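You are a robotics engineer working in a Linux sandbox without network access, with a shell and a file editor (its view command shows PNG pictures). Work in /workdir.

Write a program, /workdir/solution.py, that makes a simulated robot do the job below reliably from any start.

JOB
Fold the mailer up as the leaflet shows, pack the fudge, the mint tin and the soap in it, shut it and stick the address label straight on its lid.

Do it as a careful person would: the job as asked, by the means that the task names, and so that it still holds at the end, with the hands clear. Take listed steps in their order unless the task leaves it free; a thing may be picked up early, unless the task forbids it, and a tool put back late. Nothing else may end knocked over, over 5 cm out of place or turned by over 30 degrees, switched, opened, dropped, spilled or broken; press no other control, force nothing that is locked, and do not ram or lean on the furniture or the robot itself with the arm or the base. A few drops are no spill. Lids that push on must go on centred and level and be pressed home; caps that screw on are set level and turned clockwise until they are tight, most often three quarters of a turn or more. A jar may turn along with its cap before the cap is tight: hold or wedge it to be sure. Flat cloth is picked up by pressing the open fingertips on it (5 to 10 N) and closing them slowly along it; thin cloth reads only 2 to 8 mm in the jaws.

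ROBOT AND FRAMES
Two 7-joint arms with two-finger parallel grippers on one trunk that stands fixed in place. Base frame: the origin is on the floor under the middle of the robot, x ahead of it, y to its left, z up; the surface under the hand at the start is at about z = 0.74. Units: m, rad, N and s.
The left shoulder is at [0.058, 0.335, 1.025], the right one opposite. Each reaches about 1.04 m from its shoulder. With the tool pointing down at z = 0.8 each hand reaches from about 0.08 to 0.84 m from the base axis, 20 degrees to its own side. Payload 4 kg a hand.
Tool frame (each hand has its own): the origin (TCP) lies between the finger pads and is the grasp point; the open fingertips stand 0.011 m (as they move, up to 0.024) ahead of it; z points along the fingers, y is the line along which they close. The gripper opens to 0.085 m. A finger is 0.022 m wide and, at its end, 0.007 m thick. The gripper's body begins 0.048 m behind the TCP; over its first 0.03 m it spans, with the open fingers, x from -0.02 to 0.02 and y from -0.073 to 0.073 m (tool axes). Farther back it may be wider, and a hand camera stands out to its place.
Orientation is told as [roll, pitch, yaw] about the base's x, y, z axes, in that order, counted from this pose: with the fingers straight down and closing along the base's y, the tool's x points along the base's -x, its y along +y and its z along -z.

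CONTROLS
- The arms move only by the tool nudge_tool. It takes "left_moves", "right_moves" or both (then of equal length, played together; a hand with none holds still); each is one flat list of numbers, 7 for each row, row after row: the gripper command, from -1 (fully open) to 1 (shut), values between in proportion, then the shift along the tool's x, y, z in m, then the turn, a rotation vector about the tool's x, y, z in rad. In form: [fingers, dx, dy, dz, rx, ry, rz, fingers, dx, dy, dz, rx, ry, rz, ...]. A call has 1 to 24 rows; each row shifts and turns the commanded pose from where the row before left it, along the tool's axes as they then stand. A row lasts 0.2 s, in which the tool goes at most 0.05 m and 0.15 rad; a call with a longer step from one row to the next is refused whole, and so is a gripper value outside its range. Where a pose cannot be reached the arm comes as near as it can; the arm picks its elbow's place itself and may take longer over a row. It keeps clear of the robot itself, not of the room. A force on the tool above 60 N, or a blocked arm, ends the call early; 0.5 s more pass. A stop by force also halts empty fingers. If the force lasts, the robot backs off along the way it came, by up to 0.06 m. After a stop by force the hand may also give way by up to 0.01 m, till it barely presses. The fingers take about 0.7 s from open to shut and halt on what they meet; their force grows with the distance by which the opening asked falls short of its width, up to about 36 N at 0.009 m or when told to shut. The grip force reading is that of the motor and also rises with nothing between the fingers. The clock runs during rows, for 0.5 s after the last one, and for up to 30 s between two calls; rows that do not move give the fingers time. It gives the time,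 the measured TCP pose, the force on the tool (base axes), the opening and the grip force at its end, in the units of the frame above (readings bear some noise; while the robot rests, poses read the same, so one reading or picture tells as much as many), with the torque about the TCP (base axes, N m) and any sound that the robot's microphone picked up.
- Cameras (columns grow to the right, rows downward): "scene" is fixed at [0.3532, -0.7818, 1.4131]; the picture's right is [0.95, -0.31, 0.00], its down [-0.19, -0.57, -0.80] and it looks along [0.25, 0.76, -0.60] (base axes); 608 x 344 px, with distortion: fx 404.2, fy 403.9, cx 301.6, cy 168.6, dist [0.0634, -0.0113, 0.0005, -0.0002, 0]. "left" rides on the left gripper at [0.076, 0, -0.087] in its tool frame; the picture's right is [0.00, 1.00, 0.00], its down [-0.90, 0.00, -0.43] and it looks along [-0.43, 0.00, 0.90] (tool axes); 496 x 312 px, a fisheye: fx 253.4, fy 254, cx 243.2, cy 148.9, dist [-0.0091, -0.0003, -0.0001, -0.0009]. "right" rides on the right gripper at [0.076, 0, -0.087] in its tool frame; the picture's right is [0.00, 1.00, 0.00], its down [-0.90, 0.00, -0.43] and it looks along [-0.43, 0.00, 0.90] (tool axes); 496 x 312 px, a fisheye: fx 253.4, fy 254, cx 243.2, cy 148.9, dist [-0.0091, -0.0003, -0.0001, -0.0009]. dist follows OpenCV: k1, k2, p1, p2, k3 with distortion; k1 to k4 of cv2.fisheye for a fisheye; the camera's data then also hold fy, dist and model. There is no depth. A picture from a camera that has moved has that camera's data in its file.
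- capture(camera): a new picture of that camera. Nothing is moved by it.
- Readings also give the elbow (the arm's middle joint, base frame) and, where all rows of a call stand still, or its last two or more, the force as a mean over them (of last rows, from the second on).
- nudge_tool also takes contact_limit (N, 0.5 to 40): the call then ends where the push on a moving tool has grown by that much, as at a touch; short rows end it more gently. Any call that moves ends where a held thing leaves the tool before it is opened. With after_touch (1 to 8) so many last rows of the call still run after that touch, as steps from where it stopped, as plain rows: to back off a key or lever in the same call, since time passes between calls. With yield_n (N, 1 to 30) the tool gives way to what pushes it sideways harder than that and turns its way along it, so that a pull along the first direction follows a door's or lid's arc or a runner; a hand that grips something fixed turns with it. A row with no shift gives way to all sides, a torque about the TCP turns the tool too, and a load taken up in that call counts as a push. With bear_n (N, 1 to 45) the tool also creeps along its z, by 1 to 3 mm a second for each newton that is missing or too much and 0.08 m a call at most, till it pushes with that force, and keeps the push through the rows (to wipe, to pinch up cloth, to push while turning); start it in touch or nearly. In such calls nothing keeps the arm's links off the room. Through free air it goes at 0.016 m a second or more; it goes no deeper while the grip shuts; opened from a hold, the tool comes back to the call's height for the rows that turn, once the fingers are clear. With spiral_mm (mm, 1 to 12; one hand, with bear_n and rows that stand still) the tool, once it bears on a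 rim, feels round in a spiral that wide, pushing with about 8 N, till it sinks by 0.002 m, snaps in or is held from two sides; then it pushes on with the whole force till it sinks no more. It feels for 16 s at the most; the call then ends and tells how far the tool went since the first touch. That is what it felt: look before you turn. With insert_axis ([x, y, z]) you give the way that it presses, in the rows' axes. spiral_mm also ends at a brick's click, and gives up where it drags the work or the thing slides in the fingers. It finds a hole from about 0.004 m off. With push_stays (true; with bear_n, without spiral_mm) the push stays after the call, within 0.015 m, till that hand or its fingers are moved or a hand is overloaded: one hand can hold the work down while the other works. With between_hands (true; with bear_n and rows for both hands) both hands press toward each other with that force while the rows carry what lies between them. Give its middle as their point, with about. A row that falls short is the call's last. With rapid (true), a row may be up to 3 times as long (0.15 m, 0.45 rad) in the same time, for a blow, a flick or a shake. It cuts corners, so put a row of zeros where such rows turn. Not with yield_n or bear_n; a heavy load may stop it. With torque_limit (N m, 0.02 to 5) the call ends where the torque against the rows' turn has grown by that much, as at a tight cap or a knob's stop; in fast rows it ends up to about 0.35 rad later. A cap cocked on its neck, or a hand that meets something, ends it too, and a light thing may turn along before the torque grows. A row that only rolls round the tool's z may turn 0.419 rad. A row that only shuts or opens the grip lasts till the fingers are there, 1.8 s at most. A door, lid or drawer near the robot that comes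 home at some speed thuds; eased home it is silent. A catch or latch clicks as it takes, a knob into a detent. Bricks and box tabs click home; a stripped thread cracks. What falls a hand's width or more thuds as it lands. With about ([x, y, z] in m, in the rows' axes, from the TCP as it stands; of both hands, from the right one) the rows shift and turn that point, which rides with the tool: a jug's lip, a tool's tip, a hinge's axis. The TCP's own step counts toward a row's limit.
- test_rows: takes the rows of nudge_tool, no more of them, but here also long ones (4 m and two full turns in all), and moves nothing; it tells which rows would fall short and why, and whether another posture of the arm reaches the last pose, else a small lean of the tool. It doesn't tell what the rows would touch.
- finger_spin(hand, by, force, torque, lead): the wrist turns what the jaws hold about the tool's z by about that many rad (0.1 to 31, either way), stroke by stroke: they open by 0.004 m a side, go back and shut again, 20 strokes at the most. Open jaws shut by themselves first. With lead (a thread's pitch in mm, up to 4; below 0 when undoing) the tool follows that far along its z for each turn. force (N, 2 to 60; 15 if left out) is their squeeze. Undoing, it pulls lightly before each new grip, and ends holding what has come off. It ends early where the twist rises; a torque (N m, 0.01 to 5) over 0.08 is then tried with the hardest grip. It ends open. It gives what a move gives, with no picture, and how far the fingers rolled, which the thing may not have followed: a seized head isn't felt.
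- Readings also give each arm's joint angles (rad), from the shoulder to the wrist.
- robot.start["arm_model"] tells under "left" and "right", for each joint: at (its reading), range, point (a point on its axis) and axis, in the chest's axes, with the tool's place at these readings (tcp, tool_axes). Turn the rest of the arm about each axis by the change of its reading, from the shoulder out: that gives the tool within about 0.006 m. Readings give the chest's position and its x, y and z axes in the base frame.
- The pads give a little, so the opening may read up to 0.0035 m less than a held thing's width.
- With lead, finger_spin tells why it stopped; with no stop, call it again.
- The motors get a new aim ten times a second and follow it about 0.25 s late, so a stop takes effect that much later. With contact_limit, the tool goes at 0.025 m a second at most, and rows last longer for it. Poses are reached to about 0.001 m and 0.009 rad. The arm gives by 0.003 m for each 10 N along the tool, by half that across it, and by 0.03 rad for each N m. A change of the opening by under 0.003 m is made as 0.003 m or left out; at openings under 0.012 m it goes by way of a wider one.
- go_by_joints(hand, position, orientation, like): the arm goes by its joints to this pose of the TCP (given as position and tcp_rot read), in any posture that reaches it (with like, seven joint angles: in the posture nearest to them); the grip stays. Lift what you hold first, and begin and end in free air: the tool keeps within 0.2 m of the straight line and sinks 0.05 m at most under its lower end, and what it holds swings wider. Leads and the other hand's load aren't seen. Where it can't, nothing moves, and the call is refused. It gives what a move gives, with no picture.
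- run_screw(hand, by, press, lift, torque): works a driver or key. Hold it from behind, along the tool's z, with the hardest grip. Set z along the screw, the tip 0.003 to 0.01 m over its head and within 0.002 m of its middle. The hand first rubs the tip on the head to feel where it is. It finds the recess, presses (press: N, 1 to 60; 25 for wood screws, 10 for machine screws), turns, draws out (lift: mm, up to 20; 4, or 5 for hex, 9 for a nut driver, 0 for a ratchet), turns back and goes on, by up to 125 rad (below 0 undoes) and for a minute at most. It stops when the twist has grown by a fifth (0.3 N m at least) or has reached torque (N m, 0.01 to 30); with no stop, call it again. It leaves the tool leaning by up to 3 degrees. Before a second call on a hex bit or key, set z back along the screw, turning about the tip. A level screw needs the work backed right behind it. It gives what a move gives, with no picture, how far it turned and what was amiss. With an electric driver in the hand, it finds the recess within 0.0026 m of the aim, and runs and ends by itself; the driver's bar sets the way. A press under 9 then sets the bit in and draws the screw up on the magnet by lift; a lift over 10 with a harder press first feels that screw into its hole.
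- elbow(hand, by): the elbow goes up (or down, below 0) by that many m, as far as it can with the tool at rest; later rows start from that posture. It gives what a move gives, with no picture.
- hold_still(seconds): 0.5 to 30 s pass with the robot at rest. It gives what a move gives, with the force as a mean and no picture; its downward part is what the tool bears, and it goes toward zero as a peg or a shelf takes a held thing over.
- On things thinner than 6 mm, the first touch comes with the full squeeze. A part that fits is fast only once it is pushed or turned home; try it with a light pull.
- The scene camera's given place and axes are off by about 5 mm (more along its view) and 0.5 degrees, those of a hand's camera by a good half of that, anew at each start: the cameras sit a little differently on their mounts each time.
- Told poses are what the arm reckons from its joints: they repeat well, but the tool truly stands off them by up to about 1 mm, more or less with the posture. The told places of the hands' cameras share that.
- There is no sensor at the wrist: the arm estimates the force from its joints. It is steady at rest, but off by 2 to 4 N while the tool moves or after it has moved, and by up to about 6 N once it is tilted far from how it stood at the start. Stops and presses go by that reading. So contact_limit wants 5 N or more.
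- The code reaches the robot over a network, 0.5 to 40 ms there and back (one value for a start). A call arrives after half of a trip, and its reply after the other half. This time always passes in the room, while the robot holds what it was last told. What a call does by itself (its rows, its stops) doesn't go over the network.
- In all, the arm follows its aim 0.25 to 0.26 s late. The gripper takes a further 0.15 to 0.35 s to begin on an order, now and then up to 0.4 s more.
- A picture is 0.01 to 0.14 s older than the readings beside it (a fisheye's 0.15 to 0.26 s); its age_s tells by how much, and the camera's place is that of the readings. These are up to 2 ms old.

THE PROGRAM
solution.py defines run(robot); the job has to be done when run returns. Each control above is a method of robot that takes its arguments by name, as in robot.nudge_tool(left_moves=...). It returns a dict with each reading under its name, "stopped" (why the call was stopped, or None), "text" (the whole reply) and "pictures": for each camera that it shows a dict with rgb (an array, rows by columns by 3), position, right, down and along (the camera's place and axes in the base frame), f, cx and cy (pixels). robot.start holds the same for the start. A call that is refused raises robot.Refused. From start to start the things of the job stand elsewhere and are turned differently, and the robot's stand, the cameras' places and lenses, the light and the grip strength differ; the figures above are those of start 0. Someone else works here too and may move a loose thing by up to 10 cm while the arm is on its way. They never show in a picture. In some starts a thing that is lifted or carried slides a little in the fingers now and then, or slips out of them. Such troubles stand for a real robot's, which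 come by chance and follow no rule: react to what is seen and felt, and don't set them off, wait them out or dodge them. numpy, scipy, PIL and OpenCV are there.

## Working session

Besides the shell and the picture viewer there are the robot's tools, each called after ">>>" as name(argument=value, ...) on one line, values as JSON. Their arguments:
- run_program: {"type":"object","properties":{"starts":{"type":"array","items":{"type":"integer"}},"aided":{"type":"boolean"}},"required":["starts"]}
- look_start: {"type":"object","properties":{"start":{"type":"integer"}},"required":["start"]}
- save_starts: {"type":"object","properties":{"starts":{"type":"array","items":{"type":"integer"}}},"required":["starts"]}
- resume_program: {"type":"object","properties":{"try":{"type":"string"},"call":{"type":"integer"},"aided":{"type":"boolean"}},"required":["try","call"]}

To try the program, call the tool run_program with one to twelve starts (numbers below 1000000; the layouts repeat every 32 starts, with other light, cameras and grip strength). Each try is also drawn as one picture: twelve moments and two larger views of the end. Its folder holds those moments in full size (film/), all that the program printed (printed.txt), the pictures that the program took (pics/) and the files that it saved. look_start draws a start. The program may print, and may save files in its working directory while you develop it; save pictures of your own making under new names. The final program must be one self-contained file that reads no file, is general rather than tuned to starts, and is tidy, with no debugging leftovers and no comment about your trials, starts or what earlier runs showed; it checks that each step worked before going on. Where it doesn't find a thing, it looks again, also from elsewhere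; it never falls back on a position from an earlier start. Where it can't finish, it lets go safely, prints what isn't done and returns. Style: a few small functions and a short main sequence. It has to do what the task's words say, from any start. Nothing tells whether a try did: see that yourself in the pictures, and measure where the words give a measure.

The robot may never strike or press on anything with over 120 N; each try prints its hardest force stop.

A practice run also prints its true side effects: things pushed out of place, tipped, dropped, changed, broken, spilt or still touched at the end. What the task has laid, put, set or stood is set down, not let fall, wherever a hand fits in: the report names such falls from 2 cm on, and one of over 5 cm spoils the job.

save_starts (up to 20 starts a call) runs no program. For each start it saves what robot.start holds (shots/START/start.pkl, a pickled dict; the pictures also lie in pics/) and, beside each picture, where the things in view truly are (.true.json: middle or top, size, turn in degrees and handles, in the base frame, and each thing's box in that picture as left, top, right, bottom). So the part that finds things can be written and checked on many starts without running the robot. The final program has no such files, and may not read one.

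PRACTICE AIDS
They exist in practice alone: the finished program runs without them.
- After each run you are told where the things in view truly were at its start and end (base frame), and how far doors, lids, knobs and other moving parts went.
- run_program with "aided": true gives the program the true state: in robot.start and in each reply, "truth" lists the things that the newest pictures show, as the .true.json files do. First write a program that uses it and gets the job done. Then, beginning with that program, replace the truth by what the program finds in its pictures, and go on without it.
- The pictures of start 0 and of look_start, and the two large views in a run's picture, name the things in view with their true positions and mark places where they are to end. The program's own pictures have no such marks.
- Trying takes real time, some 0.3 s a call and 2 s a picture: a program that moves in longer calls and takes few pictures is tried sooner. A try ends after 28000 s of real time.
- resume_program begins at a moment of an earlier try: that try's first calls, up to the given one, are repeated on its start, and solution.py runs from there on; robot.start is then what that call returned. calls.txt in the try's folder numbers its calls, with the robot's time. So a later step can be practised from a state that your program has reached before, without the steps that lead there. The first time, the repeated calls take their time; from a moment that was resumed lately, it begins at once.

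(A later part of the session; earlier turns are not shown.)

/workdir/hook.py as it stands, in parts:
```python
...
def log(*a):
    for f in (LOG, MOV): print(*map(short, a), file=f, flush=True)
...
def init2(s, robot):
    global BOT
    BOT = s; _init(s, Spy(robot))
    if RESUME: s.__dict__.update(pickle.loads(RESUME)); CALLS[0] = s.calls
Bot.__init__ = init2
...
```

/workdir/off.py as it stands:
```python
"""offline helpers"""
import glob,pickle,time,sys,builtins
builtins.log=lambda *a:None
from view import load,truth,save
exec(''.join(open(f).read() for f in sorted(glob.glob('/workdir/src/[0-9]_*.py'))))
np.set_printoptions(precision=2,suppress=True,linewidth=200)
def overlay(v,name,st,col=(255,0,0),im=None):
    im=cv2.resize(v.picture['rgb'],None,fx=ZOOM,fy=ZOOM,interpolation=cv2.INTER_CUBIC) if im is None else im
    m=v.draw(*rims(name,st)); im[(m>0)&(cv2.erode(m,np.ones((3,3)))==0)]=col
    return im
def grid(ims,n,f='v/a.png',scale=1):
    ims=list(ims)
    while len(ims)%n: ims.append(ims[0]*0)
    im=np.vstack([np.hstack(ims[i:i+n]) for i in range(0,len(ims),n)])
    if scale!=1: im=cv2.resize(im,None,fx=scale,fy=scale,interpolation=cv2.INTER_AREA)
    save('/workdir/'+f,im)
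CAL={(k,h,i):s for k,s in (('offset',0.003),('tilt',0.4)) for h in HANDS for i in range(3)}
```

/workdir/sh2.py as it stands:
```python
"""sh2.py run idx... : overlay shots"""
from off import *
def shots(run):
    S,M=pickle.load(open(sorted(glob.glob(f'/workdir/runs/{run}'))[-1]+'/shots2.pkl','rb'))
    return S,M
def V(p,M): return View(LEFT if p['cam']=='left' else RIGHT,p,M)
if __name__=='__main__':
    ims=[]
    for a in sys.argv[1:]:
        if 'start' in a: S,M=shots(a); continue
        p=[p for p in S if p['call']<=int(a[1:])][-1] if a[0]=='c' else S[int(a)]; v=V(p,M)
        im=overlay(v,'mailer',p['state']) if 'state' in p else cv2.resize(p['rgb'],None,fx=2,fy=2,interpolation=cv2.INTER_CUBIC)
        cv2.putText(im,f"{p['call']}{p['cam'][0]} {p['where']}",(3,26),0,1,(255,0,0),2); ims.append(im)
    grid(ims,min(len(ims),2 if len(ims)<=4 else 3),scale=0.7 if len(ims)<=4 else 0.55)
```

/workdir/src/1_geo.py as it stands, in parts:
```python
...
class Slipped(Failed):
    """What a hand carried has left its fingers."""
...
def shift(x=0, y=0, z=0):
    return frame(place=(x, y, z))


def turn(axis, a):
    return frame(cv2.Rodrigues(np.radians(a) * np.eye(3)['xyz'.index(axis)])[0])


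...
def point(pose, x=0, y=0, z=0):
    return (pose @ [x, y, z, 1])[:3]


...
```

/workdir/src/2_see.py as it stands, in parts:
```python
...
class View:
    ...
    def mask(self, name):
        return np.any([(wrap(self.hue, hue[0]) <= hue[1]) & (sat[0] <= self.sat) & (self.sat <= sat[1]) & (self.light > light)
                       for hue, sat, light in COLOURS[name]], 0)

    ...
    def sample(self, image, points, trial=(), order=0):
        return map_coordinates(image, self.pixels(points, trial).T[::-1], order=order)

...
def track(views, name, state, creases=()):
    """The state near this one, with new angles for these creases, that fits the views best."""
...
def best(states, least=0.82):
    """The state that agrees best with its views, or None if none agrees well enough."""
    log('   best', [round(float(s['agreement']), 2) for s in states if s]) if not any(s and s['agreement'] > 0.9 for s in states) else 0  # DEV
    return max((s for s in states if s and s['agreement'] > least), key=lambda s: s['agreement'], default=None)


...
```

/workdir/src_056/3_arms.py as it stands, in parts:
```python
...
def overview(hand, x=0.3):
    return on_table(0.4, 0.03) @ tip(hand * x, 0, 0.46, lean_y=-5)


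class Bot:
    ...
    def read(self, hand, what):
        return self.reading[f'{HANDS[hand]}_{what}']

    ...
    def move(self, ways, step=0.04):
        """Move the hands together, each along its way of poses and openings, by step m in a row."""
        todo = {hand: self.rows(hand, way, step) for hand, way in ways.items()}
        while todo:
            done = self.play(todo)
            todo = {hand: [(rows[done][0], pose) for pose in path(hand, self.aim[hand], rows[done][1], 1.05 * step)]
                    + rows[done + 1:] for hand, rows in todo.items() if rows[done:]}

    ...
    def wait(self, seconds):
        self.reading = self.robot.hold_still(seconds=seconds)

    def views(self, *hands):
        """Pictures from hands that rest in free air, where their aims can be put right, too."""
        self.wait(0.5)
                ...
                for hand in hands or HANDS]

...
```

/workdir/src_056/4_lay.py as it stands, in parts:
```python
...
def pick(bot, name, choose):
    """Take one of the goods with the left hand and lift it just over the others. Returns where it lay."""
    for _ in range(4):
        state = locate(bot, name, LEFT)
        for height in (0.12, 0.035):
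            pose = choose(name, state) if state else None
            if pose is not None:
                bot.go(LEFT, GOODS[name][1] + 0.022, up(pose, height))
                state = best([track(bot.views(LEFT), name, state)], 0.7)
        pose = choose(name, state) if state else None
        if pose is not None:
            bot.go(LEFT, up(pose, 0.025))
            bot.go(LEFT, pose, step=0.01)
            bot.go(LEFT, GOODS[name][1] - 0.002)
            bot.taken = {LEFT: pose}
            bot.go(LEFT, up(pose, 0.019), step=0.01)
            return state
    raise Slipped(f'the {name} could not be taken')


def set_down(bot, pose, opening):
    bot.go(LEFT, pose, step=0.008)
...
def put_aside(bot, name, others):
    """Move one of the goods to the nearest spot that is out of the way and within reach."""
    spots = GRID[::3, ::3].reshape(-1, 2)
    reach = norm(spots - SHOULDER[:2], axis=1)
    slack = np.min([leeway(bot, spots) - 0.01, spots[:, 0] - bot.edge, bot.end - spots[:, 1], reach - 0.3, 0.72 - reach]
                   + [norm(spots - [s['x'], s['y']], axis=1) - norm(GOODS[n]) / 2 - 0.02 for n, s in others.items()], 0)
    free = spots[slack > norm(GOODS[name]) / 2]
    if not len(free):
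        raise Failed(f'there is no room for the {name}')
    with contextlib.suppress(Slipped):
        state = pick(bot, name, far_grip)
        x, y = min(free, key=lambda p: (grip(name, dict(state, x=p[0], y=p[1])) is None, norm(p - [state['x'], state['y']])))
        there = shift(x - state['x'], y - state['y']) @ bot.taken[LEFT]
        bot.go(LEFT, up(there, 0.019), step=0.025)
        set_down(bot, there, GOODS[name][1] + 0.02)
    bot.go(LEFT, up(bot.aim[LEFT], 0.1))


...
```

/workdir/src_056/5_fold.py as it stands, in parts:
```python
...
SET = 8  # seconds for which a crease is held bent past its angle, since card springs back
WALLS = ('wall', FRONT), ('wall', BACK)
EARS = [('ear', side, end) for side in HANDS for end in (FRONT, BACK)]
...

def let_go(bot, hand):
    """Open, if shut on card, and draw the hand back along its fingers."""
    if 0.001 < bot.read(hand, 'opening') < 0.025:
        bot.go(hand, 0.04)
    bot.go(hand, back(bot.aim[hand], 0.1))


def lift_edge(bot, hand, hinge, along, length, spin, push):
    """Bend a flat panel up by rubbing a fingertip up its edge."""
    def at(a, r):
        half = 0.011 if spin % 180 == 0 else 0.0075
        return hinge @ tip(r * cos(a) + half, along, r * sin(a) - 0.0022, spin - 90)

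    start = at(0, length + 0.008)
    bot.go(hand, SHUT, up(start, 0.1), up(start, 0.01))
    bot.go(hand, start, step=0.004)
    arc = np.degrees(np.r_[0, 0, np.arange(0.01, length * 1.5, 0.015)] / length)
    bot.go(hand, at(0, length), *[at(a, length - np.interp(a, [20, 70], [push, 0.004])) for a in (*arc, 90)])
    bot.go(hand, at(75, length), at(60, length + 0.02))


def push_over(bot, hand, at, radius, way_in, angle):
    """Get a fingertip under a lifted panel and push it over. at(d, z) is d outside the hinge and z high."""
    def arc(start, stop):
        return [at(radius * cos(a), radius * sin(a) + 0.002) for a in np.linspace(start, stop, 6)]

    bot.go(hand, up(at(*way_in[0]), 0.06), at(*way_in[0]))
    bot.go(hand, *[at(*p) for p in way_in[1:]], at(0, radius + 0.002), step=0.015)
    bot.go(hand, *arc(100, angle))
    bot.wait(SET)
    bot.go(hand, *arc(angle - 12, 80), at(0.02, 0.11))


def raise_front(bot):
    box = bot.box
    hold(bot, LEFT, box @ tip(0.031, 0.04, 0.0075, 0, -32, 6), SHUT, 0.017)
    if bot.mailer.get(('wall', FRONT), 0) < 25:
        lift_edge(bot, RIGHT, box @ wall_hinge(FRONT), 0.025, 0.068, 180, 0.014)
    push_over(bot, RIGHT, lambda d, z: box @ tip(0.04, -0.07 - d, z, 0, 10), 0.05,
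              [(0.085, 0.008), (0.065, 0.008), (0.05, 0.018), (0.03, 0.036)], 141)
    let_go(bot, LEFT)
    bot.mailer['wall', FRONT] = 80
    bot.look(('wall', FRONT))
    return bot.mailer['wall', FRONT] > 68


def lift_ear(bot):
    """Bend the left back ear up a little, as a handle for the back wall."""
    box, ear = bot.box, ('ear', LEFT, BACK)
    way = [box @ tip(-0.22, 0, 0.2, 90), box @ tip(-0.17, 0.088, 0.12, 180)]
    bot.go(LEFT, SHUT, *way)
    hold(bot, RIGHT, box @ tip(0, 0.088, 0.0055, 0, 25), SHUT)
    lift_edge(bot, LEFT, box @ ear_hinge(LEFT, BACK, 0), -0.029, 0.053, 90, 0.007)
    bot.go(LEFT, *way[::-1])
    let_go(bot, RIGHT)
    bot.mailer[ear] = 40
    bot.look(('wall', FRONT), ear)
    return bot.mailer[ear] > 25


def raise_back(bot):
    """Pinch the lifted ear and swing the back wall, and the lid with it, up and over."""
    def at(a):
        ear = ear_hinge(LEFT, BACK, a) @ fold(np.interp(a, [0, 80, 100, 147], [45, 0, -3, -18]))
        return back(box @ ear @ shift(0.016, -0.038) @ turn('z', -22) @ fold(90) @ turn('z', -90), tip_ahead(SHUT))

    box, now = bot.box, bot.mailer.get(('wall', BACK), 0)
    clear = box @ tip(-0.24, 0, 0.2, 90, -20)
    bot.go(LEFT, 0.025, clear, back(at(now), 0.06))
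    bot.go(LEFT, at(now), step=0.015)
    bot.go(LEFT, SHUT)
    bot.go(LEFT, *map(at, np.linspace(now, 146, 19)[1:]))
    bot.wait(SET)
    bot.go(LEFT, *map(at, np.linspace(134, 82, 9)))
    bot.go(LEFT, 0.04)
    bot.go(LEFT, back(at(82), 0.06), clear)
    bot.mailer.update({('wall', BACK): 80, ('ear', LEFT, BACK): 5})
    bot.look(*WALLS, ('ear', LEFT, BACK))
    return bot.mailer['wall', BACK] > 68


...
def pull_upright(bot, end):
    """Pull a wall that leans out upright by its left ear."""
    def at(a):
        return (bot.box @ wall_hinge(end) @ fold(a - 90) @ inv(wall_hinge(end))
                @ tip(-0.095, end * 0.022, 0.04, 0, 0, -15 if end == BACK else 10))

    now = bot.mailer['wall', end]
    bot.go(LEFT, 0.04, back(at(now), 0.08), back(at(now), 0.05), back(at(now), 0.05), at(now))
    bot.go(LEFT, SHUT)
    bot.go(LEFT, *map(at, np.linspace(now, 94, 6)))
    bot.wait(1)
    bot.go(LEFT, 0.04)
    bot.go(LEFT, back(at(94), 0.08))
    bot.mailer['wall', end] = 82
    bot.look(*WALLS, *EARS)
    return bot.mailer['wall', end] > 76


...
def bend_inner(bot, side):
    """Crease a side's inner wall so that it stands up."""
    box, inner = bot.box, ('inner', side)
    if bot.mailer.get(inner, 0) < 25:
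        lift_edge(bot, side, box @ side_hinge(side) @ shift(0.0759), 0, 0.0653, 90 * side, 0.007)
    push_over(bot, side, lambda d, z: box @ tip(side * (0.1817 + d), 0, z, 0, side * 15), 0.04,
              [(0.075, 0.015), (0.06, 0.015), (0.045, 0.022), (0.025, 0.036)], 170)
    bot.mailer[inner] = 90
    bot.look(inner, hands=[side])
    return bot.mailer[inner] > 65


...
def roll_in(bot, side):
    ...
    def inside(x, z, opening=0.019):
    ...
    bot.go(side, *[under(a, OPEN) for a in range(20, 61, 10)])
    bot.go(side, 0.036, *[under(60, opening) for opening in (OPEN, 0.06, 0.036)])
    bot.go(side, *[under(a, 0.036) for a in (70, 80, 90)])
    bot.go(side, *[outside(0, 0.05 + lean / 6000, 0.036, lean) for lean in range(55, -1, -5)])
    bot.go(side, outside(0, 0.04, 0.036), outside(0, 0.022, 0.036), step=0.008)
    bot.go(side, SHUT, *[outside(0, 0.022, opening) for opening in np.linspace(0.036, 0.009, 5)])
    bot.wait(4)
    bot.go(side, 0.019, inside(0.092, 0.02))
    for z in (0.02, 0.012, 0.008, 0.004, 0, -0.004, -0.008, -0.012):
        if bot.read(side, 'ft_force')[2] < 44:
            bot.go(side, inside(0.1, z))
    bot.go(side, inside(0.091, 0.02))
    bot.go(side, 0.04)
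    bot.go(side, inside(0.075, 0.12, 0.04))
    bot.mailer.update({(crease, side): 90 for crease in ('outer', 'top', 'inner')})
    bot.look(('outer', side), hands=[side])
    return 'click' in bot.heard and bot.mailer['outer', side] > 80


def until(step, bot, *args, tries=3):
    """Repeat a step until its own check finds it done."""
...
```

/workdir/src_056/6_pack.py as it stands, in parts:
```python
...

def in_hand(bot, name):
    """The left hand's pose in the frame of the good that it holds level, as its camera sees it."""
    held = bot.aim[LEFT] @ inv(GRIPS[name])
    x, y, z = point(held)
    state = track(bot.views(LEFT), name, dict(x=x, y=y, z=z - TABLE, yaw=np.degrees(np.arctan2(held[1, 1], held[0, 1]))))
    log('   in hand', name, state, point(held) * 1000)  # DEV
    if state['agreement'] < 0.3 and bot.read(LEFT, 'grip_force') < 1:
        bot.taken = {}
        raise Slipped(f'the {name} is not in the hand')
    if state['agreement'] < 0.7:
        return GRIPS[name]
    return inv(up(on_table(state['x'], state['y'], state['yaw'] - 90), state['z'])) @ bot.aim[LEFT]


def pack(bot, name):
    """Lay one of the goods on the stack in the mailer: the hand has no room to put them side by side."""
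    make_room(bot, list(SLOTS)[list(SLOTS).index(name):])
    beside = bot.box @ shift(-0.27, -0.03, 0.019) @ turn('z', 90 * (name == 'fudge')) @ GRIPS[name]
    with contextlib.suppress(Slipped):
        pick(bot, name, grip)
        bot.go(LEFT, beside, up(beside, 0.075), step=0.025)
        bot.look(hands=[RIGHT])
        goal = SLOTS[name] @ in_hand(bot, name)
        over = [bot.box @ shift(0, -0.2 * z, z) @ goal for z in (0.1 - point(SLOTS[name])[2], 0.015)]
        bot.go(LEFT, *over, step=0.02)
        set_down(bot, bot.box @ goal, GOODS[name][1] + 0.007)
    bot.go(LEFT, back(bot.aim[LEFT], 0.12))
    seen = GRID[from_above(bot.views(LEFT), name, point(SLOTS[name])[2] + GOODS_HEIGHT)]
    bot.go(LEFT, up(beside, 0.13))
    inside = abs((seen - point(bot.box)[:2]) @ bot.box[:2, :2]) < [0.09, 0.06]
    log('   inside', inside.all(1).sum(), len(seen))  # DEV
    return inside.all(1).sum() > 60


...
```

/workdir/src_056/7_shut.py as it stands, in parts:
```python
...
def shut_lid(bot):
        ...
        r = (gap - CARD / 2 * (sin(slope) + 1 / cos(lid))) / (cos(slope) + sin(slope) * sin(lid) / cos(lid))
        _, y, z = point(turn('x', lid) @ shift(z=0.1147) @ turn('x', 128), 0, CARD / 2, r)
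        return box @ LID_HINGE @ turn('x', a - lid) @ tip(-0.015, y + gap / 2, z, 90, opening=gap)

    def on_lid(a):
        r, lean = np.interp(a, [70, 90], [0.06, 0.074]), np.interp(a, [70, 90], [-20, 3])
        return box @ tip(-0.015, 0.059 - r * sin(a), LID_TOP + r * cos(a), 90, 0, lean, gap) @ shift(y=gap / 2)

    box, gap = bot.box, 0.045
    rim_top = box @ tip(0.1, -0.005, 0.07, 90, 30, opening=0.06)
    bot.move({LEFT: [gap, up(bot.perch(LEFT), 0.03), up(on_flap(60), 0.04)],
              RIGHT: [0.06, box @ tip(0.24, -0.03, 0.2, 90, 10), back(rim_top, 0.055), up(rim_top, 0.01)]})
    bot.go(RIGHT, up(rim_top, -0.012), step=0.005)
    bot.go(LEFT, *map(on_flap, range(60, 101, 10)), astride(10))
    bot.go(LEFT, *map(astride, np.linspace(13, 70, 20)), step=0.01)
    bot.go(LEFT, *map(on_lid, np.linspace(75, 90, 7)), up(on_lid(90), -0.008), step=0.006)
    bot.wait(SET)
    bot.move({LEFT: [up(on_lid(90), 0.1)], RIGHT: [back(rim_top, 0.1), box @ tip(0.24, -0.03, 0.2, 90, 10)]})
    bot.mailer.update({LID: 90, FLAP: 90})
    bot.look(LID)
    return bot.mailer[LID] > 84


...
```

```bash
cd /workdir && for s in 64 75 83 86 95; do echo "# $s"; grep -E ' [LR][ti]=|click' runs/057_start$s/moves.txt | sed 's/ J[-0-9.,]*//g; s/<[a-z_<>]*:[0-9]*//; s/| ([^)]*)//' | awk '{o=$1; if($1==">>") o=$2" CLICK"; for(i=3;i<=NF;i++) if($i ~ /^[LR][oti]=/) o=o" "$i; printf "%s; ",o}'; echo; done; ./mv 057_start83 240 266
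```

```text
# 64
242 Li=79 Lt=7; 243 Li=37 Lt=2; 245 Li=78 Lt=12 Lo=5; 246 Li=155 Lo=0 Lt=16; 247 Lt=17; 248 Li=92; look Li=95; 252 Lt=6; 253 Li=86 Lt=5; 254 Li=68 Ro=2 Lo=35; 255 Ro=1 Li=84 Lo=13; look Lo=11 Li=93; 263 Li=86 Lo=58; 264 Lt=3 Lo=82; 265 Lt=8 Li=126 Lo=89; 266 Li=138 Lo=90 Lt=14; 267 Li=123 Lt=57; 268 Li=121 Lt=58; 269 Li=125 Lt=50; 270 Lt=52; 271 Li=123 Lt=55; 272 Li=122 Lt=58; 273 Li=118 Lt=61; 274 Li=112 Lt=68; 275 Li=111 Lt=69; 276 Li=109 Lt=70; 277 Li=85 Lt=95; 277 CLICK; 278 Lt=93; 291 Li=87; 298 Ri=76 Rt=11; 299 Ri=35 Rt=3; 301 Ri=73 Rt=13 Ro=5; 302 Ri=155 Ro=-0; 303 Rt=15; 304 Ri=92; look Ri=93; 308 Rt=4; 309 Ri=88 Rt=2; 310 Ri=60 Ro=49; 311 Ri=80 Rt=4; look Ro=17 Ri=92; 317 Ri=93; 321 Rt=7 Ri=122; 322 Ri=136 Rt=12; 323 Ri=123 Rt=56; 324 Ri=120 Rt=59; 325 Ri=125 Rt=49; 326 Rt=52; 327 Ri=123 Rt=54; 328 Ri=122 Rt=56; 329 Ri=121 Rt=58; 330 Ri=103 Rt=76; 331 Ri=95 Rt=85; 331 CLICK; 332 Ri=91 Rt=89; 333 Ri=88 Rt=93; 334 Rt=92 Lt=92; 341 Lt=91; 444 Ri=89; 466 Rt=90; 
# 75
197 Li=72 Lt=10; 198 Li=33 Lt=6; 200 Li=70 Lt=17 Lo=5; 201 Li=154 Lo=0 Lt=16; 202 Li=154; 203 Li=92; look Li=96; 207 Lt=7; 208 Li=84 Lt=6; 209 Li=60 Lo=45; 210 Li=80 Lt=7 Lo=18; look Lo=21 Li=84; 216 Li=86 Lo=17; 220 Lt=4 Li=118 Lo=90; 221 Li=132 Lt=12; 222 Li=130 Lo=90 Lt=23; 223 Li=123 Lt=57; 224 Li=121 Lt=58; 225 Lt=56; 226 Li=122 Lt=57; 228 Li=121 Lt=59; 230 Li=120 Lt=60; 231 Li=117 Lt=62; 232 Li=115 Lt=65; 233 Li=113 Lt=67; 234 Li=119 Lt=61; 235 Lt=51; 236 Li=83 Lt=30; 245 Lt=34 Li=104 Lo=87; 246 Li=115 Lo=89 Lt=42; 247 Li=121 Lo=90 Lt=58; 251 Lt=59; 252 Li=120; 253 Li=118 Lt=61; 254 Li=115 Lt=65; 255 Li=113 Lt=67; 256 Li=111 Lt=69; 257 Li=108 Lt=72; 258 Li=119 Lt=61; 259 Lt=55; 260 Li=81 Lt=32; 269 Lt=9 Li=110 Lo=89; 270 Li=124 Lt=44; 271 Li=120 Lt=41; 272 Lo=90 Lt=58; 276 Lt=59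; 278 Li=118 Lt=62; 279 Li=112 Lt=68; 280 Li=95 Lt=85; 280 CLICK; 281 Li=92 Lt=89; 282 Li=91 Lt=90; 284 Li=92 Lt=88; 285 Lt=87 Li=92; 296 Li=94; 303 Ri=82 Rt=7; 304 Ri=39 Rt=2; 306 Ri=78 Rt=11 Ro=5; 307 Ri=155 Ro=-0 Rt=12; 309 Ri=92; look Ri=93; 313 Rt=3; 314 Ri=90 Rt=1; 315 Ri=61 Ro=49; 316 Ri=82 Rt=3; look Ro=17 Ri=87; 322 Ri=93; 326 Rt=5 Ri=127; 327 Ri=140 Rt=11; 328 Ri=125 Rt=51; 329 Ri=120 Rt=59; 330 Ri=125 Rt=49; 331 Rt=52; 332 Ri=123 Rt=54; 333 Ri=122 Rt=56; 334 Ri=121 Rt=58; 335 Ri=112 Rt=68; 336 Ri=98 Rt=82; 336 CLICK; 337 Ri=93 Rt=88; 338 Ri=92; 339 Rt=87; 346 Lt=85; 449 Ri=94; 457 Ri=95 Rt=86; 466 Ri=96 Rt=84; 471 Rt=83; 504 Li=95; 
# 83
216 Li=72 Lt=13; 217 Li=33 Lt=5; 219 Li=72 Lt=16 Lo=5; 220 Li=154 Lo=0; 222 Li=92; look Li=97; 226 Lt=6; 227 Li=86 Lt=5; 228 Li=68 Ro=3 Lo=35; 229 Ro=1 Li=82 Lo=13; look Lo=13 Li=87; 234 Lt=6; 237 Lt=5 Li=86 Lo=57; 238 Lt=3 Lo=82; 239 Lt=8 Li=125 Lo=90; 240 Li=135 Lt=16; 241 Li=122 Lt=58; 242 Li=121 Lt=58; 243 Li=124 Lt=51; 244 Lt=53; 245 Li=122 Lt=56; 246 Li=121 Lt=58; 247 Li=120 Lt=60; 248 Li=112 Lt=68; 249 Li=111 Lt=69; 250 Li=110 Lt=70; 251 Li=97 Lt=84; 251 CLICK; 252 Li=100 Lt=79; 265 Li=101; 272 Ri=78 Rt=9; 273 Ri=36 Rt=2; 275 Ri=74 Rt=11 Ro=5; 276 Ri=155 Ro=-0 Rt=14; 277 Rt=15; 278 Ri=92; look Ri=95; 282 Rt=4; 283 Ri=89 Rt=2; 284 Ri=61 Ro=48; 285 Ri=81 Rt=4; look Ro=21 Ri=84; 291 Ri=93; 295 Rt=7 Ri=127 Ro=89; 296 Ri=141 Ro=90 Rt=10; 297 Ri=122 Rt=57; 298 Ri=120 Rt=59; 299 Ri=124 Rt=52; 300 Rt=54; 301 Ri=122 Lt=78 Rt=57; 302 Ri=121 Rt=58; 303 Ri=120 Rt=60; 304 Li=102 Ri=99 Rt=81; 304 CLICK; 305 Ri=98 Rt=82; 306 Ri=90 Rt=90; 307 Ri=88 Rt=93; 308 Ri=88 Rt=92; 309 Rt=91; 315 Lt=77; 410 Ri=90; 432 Rt=89; 
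# 86
220 Li=80 Lt=6; 221 Li=37 Lt=4; 223 Li=76 Lt=13 Lo=4; 224 Li=154 Lo=0 Lt=16; 226 Li=92; look Li=100; 230 Lt=7; 231 Li=85 Lt=5; 232 Li=59 Lo=46; 233 Li=79 Lt=7 Lo=18; look Lo=16 Li=89; 239 Li=88; 241 Lt=5; 242 Lt=4 Li=87 Lo=82; 243 Lt=9 Li=126 Lo=89; 244 Li=136 Lo=90 Lt=15; 245 Li=123 Lt=57; 246 Li=121 Lt=58; 247 Li=124 Lt=51; 248 Lt=54; 249 Li=122 Lt=57; 250 Li=121 Lt=59; 251 Li=118 Lt=62; 252 Li=112 Lt=68; 253 Li=111 Lt=69; 254 Li=90 Lt=90; 254 CLICK; 256 Li=91 Lt=88; 269 Li=93 Lt=87; 276 Ri=82 Rt=4; 277 Ri=39 Rt=2; 279 Ri=78 Rt=10 Ro=4; 280 Ri=155 Ro=-0 Rt=14; 281 Rt=16; 282 Ri=92; look Ri=94; 286 Rt=5; 287 Ri=88 Rt=3; 288 Ri=60 Ro=49; 289 Ri=80 Rt=5; look Ro=19 Ri=88; 295 Ri=93; 299 Rt=8 Ri=122; 300 Ri=138 Rt=12; 301 Ri=121 Rt=58; 302 Ri=120 Rt=60; 303 Ri=125 Rt=50; 304 Rt=53; 305 Ri=123 Rt=56; 306 Ri=122 Rt=58; 307 Ri=120 Rt=60; 308 Ri=101 Rt=79; 309 Ri=100 Rt=80; 309 CLICK; 310 Ri=91 Rt=90; 311 Ri=88 Rt=92; 312 Li=94 Rt=90; 319 Lt=85; 413 Ri=90; 450 Rt=89; 
# 95
220 Li=71 Lt=12; 221 Li=33 Lt=5; 223 Li=70 Lt=16 Lo=4; 224 Li=154 Lo=0; 226 Li=92; look Li=94; 231 Li=85; 232 Li=68 Ro=2 Lo=35; 233 Ro=1 Li=84 Lo=13; look Lo=9 Li=90; 239 Li=75 Lo=11; 240 Li=52 Lo=53; 241 Li=76 Lo=23; look Lo=20 Li=88; 247 Li=93; 249 Li=91; 251 Li=126 Lo=89; 252 Li=136 Lo=90; 253 Li=123; 254 Li=121; 255 Li=124; 257 Li=122; 258 Li=121; 259 Li=118; 260 Li=112; 261 Li=110; 262 Li=92; 262 CLICK; 264 Li=94; 272 Lt=86; 277 Li=95; 284 Ri=77 Rt=10; 285 Ri=36 Rt=3; 287 Ri=75 Rt=13 Ro=5; 288 Ri=154 Ro=-0 Rt=14; 290 Ri=92; look Ri=94; 294 Rt=4; 295 Ri=88 Rt=2; 296 Ri=60 Ro=48; 297 Ri=81 Rt=4; look Ro=16 Ri=89; 303 Ri=93; 307 Rt=7 Ri=123; 308 Ri=136 Rt=13; 309 Ri=123 Rt=56; 310 Ri=120 Rt=59; 311 Ri=125 Rt=48; 312 Rt=51; 313 Ri=123 Rt=54; 314 Ri=122 Rt=56; 315 Ri=121 Rt=57; 316 Ri=116 Rt=63; 317 Ri=109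 Rt=69; 318 Lt=85; 320 Ri=121 Rt=52; 321 Ri=116 Rt=46; 322 Ri=85 Rt=32; 331 Rt=37 Ri=95; 332 Ri=110 Rt=42; 333 Ri=121 Rt=58; 334 Ri=120 Rt=60; 335 Ri=123 Rt=53; 336 Rt=55; 337 Li=96 Ri=121 Rt=58; 338 Ri=120 Rt=59; 339 Ri=119; 340 Ri=107 Rt=73; 341 Ri=98 Rt=82; 341 CLICK; 342 Ri=92 Rt=88; 343 Ri=91 Rt=89; 344 Rt=88; 351 Lt=83; 445 Ri=93; 473 Rt=87; 482 Rt=86; 
240 roll_in:829 l:e0,1,2 F-1,2,7 w36 g2 | (0.524, 0.029, -91.0, 0) Li=135 Lt=16 Rfe=91 Rbe=91 B=91
241 roll_in:830 l:e-1,0,0 F-1,0,2 w9 g26 | (0.523, 0.029, -91.0, 0) Li=122 Lt=58
242 roll_in:831 Li=121 Lt=58 Lw=-2
243 roll_in:832 l:e0,-2,1 F0,-4,2 w20 g1 | (0.523, 0.032, -91.0, 0) Li=124 Lt=51 Rfe=89 Rbe=89
244 roll_in:835 l:e-1,-4,1 F1,-6,1 w20 g3 | (0.522, 0.035, -91.0, 1) Lt=53 Rfe=88 Rbe=88
245 roll_in:835 l:e0,-4,3 F0,-5,6 w20 g2 | (0.523, 0.035, -91.0, 0) Li=122 Lt=56
246 roll_in:835 l:e0,-3,5 F-1,-4,6 w20 g2 | (0.523, 0.034, -91.0, 0) Li=121 Lt=58
247 roll_in:835 l:e0,-4,8 F-4,-3,14 w20 g1 Li=120 Lt=60
248 roll_in:835 l:e0,-4,11 F-5,-3,22 w19 g0 Li=112 Lt=68 Lfe=90
249 roll_in:835 l:e0,-4,15 F-6,-2,29 w19 g1 Li=111 Lt=69
250 roll_in:835 l:e0,-4,19 F-8,-1,36 w19 g1 Li=110 Lt=70
251 roll_in:835 l:e0,-5,21 F-8,-2,41 w19 g0 Li=97 Lt=84
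   >> 251 roll_in:835 heard: click, click
252 roll_in:836 l:e0,0,0 F1,-1,0 w19 g0 | (0.524, 0.031, -91.0, 0) Li=100 Lt=79 Rfe=89 Rbe=89
253 roll_in:837 l:e0,0,1 F0,0,1 w40 g0 | (0.523, 0.03, -91.0, 0)
254 roll_in:838 l:e0,0,0 F1,2,0 w40 g0 Lid=-1
255 look:444 l:e0,0,1 F3,0,0 w40 g0
  look 257 (529,29,-90.5) q0.96 err 5.9,-1.5,0.5 Lo=101
== roll_in(-1,) call 257
258 let_go:647 r:e0,0,0 F1,0,2 w40 g0 F=88
259 let_go:648 r:e0,-1,0 F2,1,0 w40 g0
260 look:444 l:e0,0,0 F3,1,-1 w40 g0 r:e0,0,0 F1,-1,1 w40 g0
  look 263 (526,30,-91.3) q0.98 err 3.1,-0.2,-0.3 F=91 B=91 Lo=93/90
== side call 263
264 clamp:772 l:e-1,1,-1 F1,-1,-2 w40 g0
265 clamp:773 l:e-1,0,0 F1,0,1 w10 g39 Li=101
266 clamp:775 l:e0,0,4 F1,0,9 w9 g40 | (0.523, 0.029, -91.0, 0)
```

```bash
cd /workdir && cat > ed.py <<'E'
def sub(f,old,new):
    p=[x for x in __import__('glob').glob('/workdir/src/*.py') if f in x][0]; s=open(p).read(); assert s.count(old)==1,(f,old,s.count(old)); open(p,'w').write(s.replace(old,new))
def between(f,a,b,new):
    p=[x for x in __import__('glob').glob('/workdir/src/*.py') if f in x][0]; s=open(p).read(); i=s.index(a); j=s.index(b,i) if b else len(s); open(p,'w').write(s[:i]+new+s[j:])
E
python3 - <<'E'
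from ed import *
between('fold','def lift_edge','def push_over','''def lift_edge(bot, hand, hinge, along, length, spin, push=0.007, brace=False):
    """Bend a flat panel up by rubbing a fingertip up its edge. With brace, the other hand pushes against it."""
    def at(a, r):
        half = 0.011 if spin % 180 == 0 else 0.0075
        return hinge @ tip(r * cos(a) + half, along, r * sin(a) - 0.0022, spin - 90)

    start = at(0, length + 0.008)
    bot.go(hand, SHUT, up(start, 0.1), up(start, 0.01))
    bot.go(hand, start, step=0.004)
    angles = *np.degrees(np.r_[0, 0, np.arange(0.01, length * 1.5, 0.015)] / length), 90
    arc = [(0, 0), *zip(angles, np.interp(angles, [20, 70], [push, 0.004]))]
    bot.move({hand: [at(a, length - by) for a, by in arc],
              -hand: [shift(*hinge[:3, 0] * by * brace) @ bot.aim[-hand] for _, by in arc]})
    bot.go(hand, at(75, length), at(60, length + 0.02))


''')
sub('fold','0.025, 0.068, 180, 0.014)','0.025, 0.068, 180, 0.013, brace=True)')
sub('fold','0.053, 90, 0.007)','0.053, 90)')
sub('fold','90 * side, 0.007)','90 * side)')
sub('fold',"return bot.mailer['wall', FRONT] > 68","return bot.mailer['wall', FRONT] > 73")
sub('fold',"return bot.mailer['wall', BACK] > 68","return bot.mailer['wall', BACK] > 73")
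sub('fold',"return bot.mailer['wall', end] > 76","return bot.mailer['wall', end] > 73")
sub('fold','''    for z in (0.02, 0.012, 0.008, 0.004, 0, -0.004, -0.008, -0.012):
        if bot.read(side, 'ft_force')[2] < 44:
            bot.go(side, inside(0.1, z))
''','''    bot.go(side, inside(0.1, 0.02))
    for z in (0.012, 0.006, *np.arange(0, -0.025, -0.003)):
        if norm(bot.read(side, 'ft_force')) < PRESS:
            bot.go(side, inside(0.1, z))
    bot.wait(3)
''')
sub('fold',"WALLS = (","PRESS = 47  # N with which tabs are pressed home\nWALLS = (")
between('shut','    def on_lid(a):','    box, gap =','''    def on_lid(a, opening=0.072):
        _, y, z = point(LID_HINGE @ turn('x', a), 0, CARD / 2, 0.058)
        return box @ tip(-0.015, y, z, 90, 0, np.interp(a, [70, 78], [-25, 0]), opening) @ shift(y=opening / 2)

''')
sub('shut','''    bot.go(LEFT, *map(on_lid, np.linspace(75, 90, 7)), up(on_lid(90), -0.008), step=0.006)
''','''    for a, opening in np.linspace((70, gap), (78, 0.072), 7)[1:]:
        bot.go(LEFT, opening, on_lid(a, opening))
    bot.go(LEFT, *map(on_lid, range(80, 91, 2)), up(on_lid(90), -0.01), step=0.005)
''')
between('pack','def in_hand','def pack(','''def check_held(bot, name):
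    """See that the left hand still holds the good."""
    top = bot.aim[LEFT] @ inv(GRIPS[name]) @ shift(z=GOODS_HEIGHT)
    view, = bot.views(LEFT)
    seen = view.sample(view.mask(name), np.array([point(top, 0.3 * y, y) for y in np.linspace(-0.03, 0.03, 30)]))
    log('   in hand', name, seen.mean(), point(top) * 1000, [(t['centre'], t['tilt']) for n, t in TR.items() if name in n])  # DEV
    if seen.mean() < 0.2:
        bot.taken = {}
        raise Slipped(f'the {name} is not in the hand')


''')
sub('pack','''        goal = SLOTS[name] @ in_hand(bot, name)
''','''        check_held(bot, name)
        goal = SLOTS[name] @ GRIPS[name]
''')
sub('lay',"GOODS[name][1] + 0.022, up(pose","GOODS[name][1] + 0.018, up(pose")
sub('lay',"state = best([track(bot.views(LEFT), name, state)], 0.7)","state = best([track(bot.views(LEFT), name, state)], 0.45)")
sub('lay',"set_down(bot, there, GOODS[name][1] + 0.02)","set_down(bot, there, GOODS[name][1] + 0.018)")
sub('main','''            let_go(bot, hand)
            bot.go(hand, shift(y=-hand * 0.1) @ bot.aim[hand], overview(hand))
''','''            if point(bot.aim[hand])[2] < TABLE + 0.23:
                let_go(bot, hand)
                bot.go(hand, shift(y=-hand * 0.1) @ bot.aim[hand])
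            bot.go(hand, overview(hand))
''')
E
python3 - <<'E'
s=open('mk2').read()
s=s.replace("R=None","R=[]").replace("R=open(f'/workdir/runs/{t}/state{c}.pkl','rb').read()","R.append(open(f'/workdir/runs/{t}/state{c}.pkl','rb').read())")
open('mk2','w').write(s)
s=open('hook.py').read()
s=s.replace("s.__dict__.update(pickle.loads(RESUME))","s.__dict__.update(min(map(pickle.loads, RESUME), key=lambda d: sum(norm(d['aim'][h] - s.aim[h]) * 0.05 + norm(point(d['aim'][h] - s.aim[h])) for h in HANDS)))")
open('hook.py','w').write(s)
E
cat > x1.py <<'E'
def lid_only(bot): until(shut_lid, bot, tries=1)
def STEPS(): return [lid_only]
E
./mk2 resume=057_start64:490 resume=057_start83:456 x1.py; ./mv 057_start64 491 510;  ./mv 057_start75 496 510; tail -4 runs/057_start86/log.txt runs/057_start95/log.txt | cut -c1-160; grep FAILED runs/057*/log.txt
```

```text
1196 lines
491 shut_lid:989 l:e0,0,0 F1,0,-1 w45 g0 r:e0,0,0 F0,2,1 w60 g0
492 shut_lid:989 r:e0,1,0 F0,-2,1 w60 g0
493 shut_lid:991 r:e1,1,11 F-3,-1,20 w61 g6
494 shut_lid:992 l:e0,0,2 F0,-2,3 w45 g1 T=129 Lid=8 Rw=91
495 shut_lid:993 l:e1,0,2 F2,-1,3 w46 g5 T=131 Lid=65
496 shut_lid:994 l:e9,0,24 F2,5,33 w54 g41 Lid=68 T=117
498 shut_lid:996 l:e0,0,-35 F0,0,-1 w45 g0 r:e27,101,-83 F-1,0,0 w60 g0 | (0.522, 0.023, -91.0, 0) T=82 Lid=43
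   >> 498 shut_lid:996 stopped in row 3 (right hand): the held thing left the tool; the commanded pose is now the measured one
499 shut_lid:996 l:e0,0,0 F0,-2,0 w45 g0 r:e0,0,0 F-1,0,1 w60 g0 T=76 Lid=41 B=91
500 look:444 l:e0,0,0 F0,0,-1 w45 g0 r:e0,0,0 F-2,1,0 w60 g0
501 look:444 r:e0,0,0 F0,-1,2 w60 g0
   best [0.75, 0.75]
  look 504 (520,26,-91.1) q0.75 err -1.6,3.2,-0.1 Lid=41
FAILED run:1112 shut_mailer:1015 until:847 shut lid did not work
505 let_go:648 l:e0,0,0 F-1,0,0 w45 g0
506 withdraw:1103 l:e-1,-1,1 F2,0,0 w45 g0
507 let_go:648 r:e0,0,0 F-1,0,1 w60 g0
508 withdraw:1103 r:e1,0,0 F-1,1,0 w60 g0
== end call 508
496 shut_lid:989 l:e0,1,0 F0,-1,-1 w45 g0 r:e0,0,0 F-1,0,-1 w60 g0
497 shut_lid:989 r:e1,0,-1 F0,-2,1 w60 g0
498 shut_lid:991 r:e2,1,11 F-3,-1,22 w62 g6
499 shut_lid:992 l:e-1,0,2 F-1,-2,3 w45 g1 T=127 Lid=8
500 shut_lid:993 l:e-1,-1,2 F-2,-1,4 w46 g4 Lid=65 Lw=89
501 shut_lid:994 l:e3,-1,11 F0,0,17 w53 g24 Lid=83 T=96
502 shut_lid:995 | (0.536, 0.022, -91.0, 0)
503 shut_lid:996 l:e0,1,-36 F-2,-1,-1 w45 g0 r:e28,101,-85 F1,0,0 w60 g0 | (0.536, 0.022, -92.0, 0) Lid=80 T=98
   >> 503 shut_lid:996 stopped in row 3 (left hand): the held thing left the tool; the commanded pose is now the measured one
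504 shut_lid:996 l:e-1,0,0 F-2,0,0 w45 g0 r:e0,0,1 F-2,1,0 w60 g0 Li=95
505 look:444 l:e-1,0,-1 F-1,-3,0 w45 g0 r:e0,0,0 F-1,-1,0 w60 g0
506 look:444 r:e0,0,0 F-1,0,0 w60 g0
  look 509 (537,24,-91.4) q0.95 err 0.7,2.4,0.6 Lid=92
== shut_lid() call 509
== shut_mailer call 509
510 locate:466 r:e0,-1,1 F0,0,0 w60 g0 B=91
runs/057_start64/log.txt:FAILED run:1112 shut_mailer:1015 until:847 shut lid did not work
runs/057_start65/log.txt:FAILED run:1112 fold_tray:865 until:847 raise front did not work
runs/057_start67/log.txt:FAILED run:1112 fold_tray:870 until:847 pull upright did not work
runs/057_start83/log.txt:FAILED run:1112 shut_mailer:1015 until:847 shut lid did not work
runs/057_start86/log.txt:FAILED run:1112 shut_mailer:1005 until:847 fold flap did not work
runs/057_start88/log.txt:FAILED run:1112 lay_out:626 make_room:596 put_aside:576 pick:543 locate:470 the soap is not seen
runs/057_start95/log.txt:FAILED run:1112 shut_mailer:1005 until:847 fold flap did not worktail: option used in invalid context -- 4
```

>>> resume_program(try="057_start64", call=490, aided=true)

```text
start 64: the program ran to its end; ended at 893 s after 22 calls; force stops 0; side effects: none; picture: runs/059_start64/film.png
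truly, at the start (base frame, m): mailer middle [0.63, -0.033, 0.741], turned 138.0 degrees; fudge middle [0.671, 0.251, 0.748], turned -102.0 degrees; mailer inside top [0.627, -0.036, 0.743], turned 138.0 degrees; mint tin middle [0.567, 0.365, 0.748], turned -136.0 degrees; soap middle [0.501, 0.246, 0.748], turned 88.0 degrees; address label middle [0.684, -0.423, 0.816], turned -108.0 degrees; mailer lid middle [0.504, -0.17, 0.741], turned to -0.0 degrees (shut 90.0, open 0.0); mailer tuck flap middle [0.445, -0.235, 0.741], turned to -0.0 degrees (shut 90.0, open 0.0); mailer left lid wing middle [0.587, -0.246, 0.741], turned to 0.0 degrees (shut 90.0, open 0.0); mailer back wall middle [0.566, -0.102, 0.741], turned to -0.0 degrees (shut 90.0, open 0.0); mailer right lid wing middle [0.421, -0.094, 0.741], turned to 0.0 degrees (shut 90.0, open 0.0); mailer left back ear middle [0.657, -0.183, 0.741], turned to 0.0 degrees (shut 90.0, open 0.0); mailer right back ear middle [0.478, -0.019, 0.741], turned to 0.0 degrees (shut 90.0, open 0.0); mailer left outer wall middle [0.728, -0.123, 0.741], turned to -0.0 degrees (shut 90.0, open 0.0); mailer right inner wall middle [0.476, 0.108, 0.741], turned to 0.0 degrees (shut 90.0, open 0.0); mailer left wall top middle [0.756, -0.148, 0.741], turned to 0.0 degrees (shut 90.0, open 0.0)
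truly, at the end (base frame, m): address label middle [0.684, -0.423, 0.816], turned -108.0 degrees
truly, parts that move: mailer lid turns from 90 (shut) to 0 (open) degrees: -0 at the start, -3.4 to 91.2 on the way, 91.2 at the end; mailer tuck flap turns from 90 (shut) to 0 (open) degrees: -0 at the start, -0 to 130.6 on the way, 88.5 at the end; mailer left lid wing turns from 90 (shut) to 0 (open) degrees: 0 at the start, -2.6 to 163 on the way, 89.5 at the end; mailer back wall turns from 90 (shut) to 0 (open) degrees: -0 at the start, -0 to 143.7 on the way, 91.1 at the end; mailer right lid wing turns from 90 (shut) to 0 (open) degrees: 0 at the start, 0 to 161.3 on the way, 91.3 at the end; mailer left back ear turns from 90 (shut) to 0 (open) degrees: 0 at the start, -17.4 to 152.5 on the way, 89.5 at the end; mailer right back ear turns from 90 (shut) to 0 (open) degrees: 0 at the start, -5.3 to 153 on the way, 89.5 at the end; mailer left outer wall turns from 90 (shut) to 0 (open) degrees: -0 at the start, -0 to 90.5 on the way, 89.6 at the end
```

```bash
cd /workdir && ./mv 059_start64 491 520; python3 sh2.py 059_start64 0 1
```

```text
491 shut_lid:991 l:e0,0,0 F0,0,-1 w45 g0 r:e0,1,0 F0,0,1 w60 g0 | (0.535, 0.022, -91.0, 0) T=61 Lid=-1 Lw=90 Rw=96 Lt=91 B=89 Rt=90 Lbe=90 Li=88 Lo=90
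492 shut_lid:991 r:e0,1,0 F-3,-1,1 w60 g0 Ro=90 Ri=90 Rfe=90 Rbe=90 F=90
493 shut_lid:993 r:e1,1,11 F-5,-3,19 w62 g7
494 shut_lid:994 l:e0,0,2 F1,-1,2 w45 g0 T=129 Lid=8 Rw=91
495 shut_lid:995 l:e1,0,2 F4,0,3 w46 g4 T=131 Lid=65
496 shut_lid:997 l:e-1,0,3 F-2,2,6 w49 g4 T=126 Lid=67
497 shut_lid:997 l:e-1,-1,3 F-1,0,6 w55 g3 T=117 Lid=68
498 shut_lid:997 l:e0,0,4 F-1,-1,5 w59 g3 T=109
499 shut_lid:997 l:e1,0,3 F1,-1,4 w63 g2 Lid=70 T=104
500 shut_lid:997 l:e1,0,3 F1,1,4 w68 g1 Lid=71
501 shut_lid:997 l:e1,0,2 F2,0,2 w73 g2 Lid=73 T=102
502 shut_lid:998 l:e3,0,6 F4,0,9 w74 g5 Lid=91 T=88
504 shut_lid:1000 l:e0,0,-35 F1,0,-2 w72 g0 r:e27,101,-82 F-1,0,0 w60 g0
   >> 504 shut_lid:1000 stopped in row 3 (right hand): the held thing left the tool; the commanded pose is now the measured one
505 shut_lid:1000 l:e0,0,0 F-1,0,0 w72 g0 r:e1,1,0 F0,1,-1 w60 g0 Lfe=90 B=91
506 look:443 l:e1,0,-1 F0,2,0 w72 g0 r:e0,1,0 F-1,1,0 w60 g0
507 look:443 r:e0,1,0 F-2,1,1 w60 g0
  look 510 (536,23,-91.0) q1.00 err 0.8,1.3,0.0 Lid=90
== shut_lid() call 510
== lid_only call 510
511 withdraw:1109 l:e0,0,1 F0,-2,-1 w72 g0
512 withdraw:1109 r:e0,0,0 F-2,4,0 w60 g0
== end call 512
```

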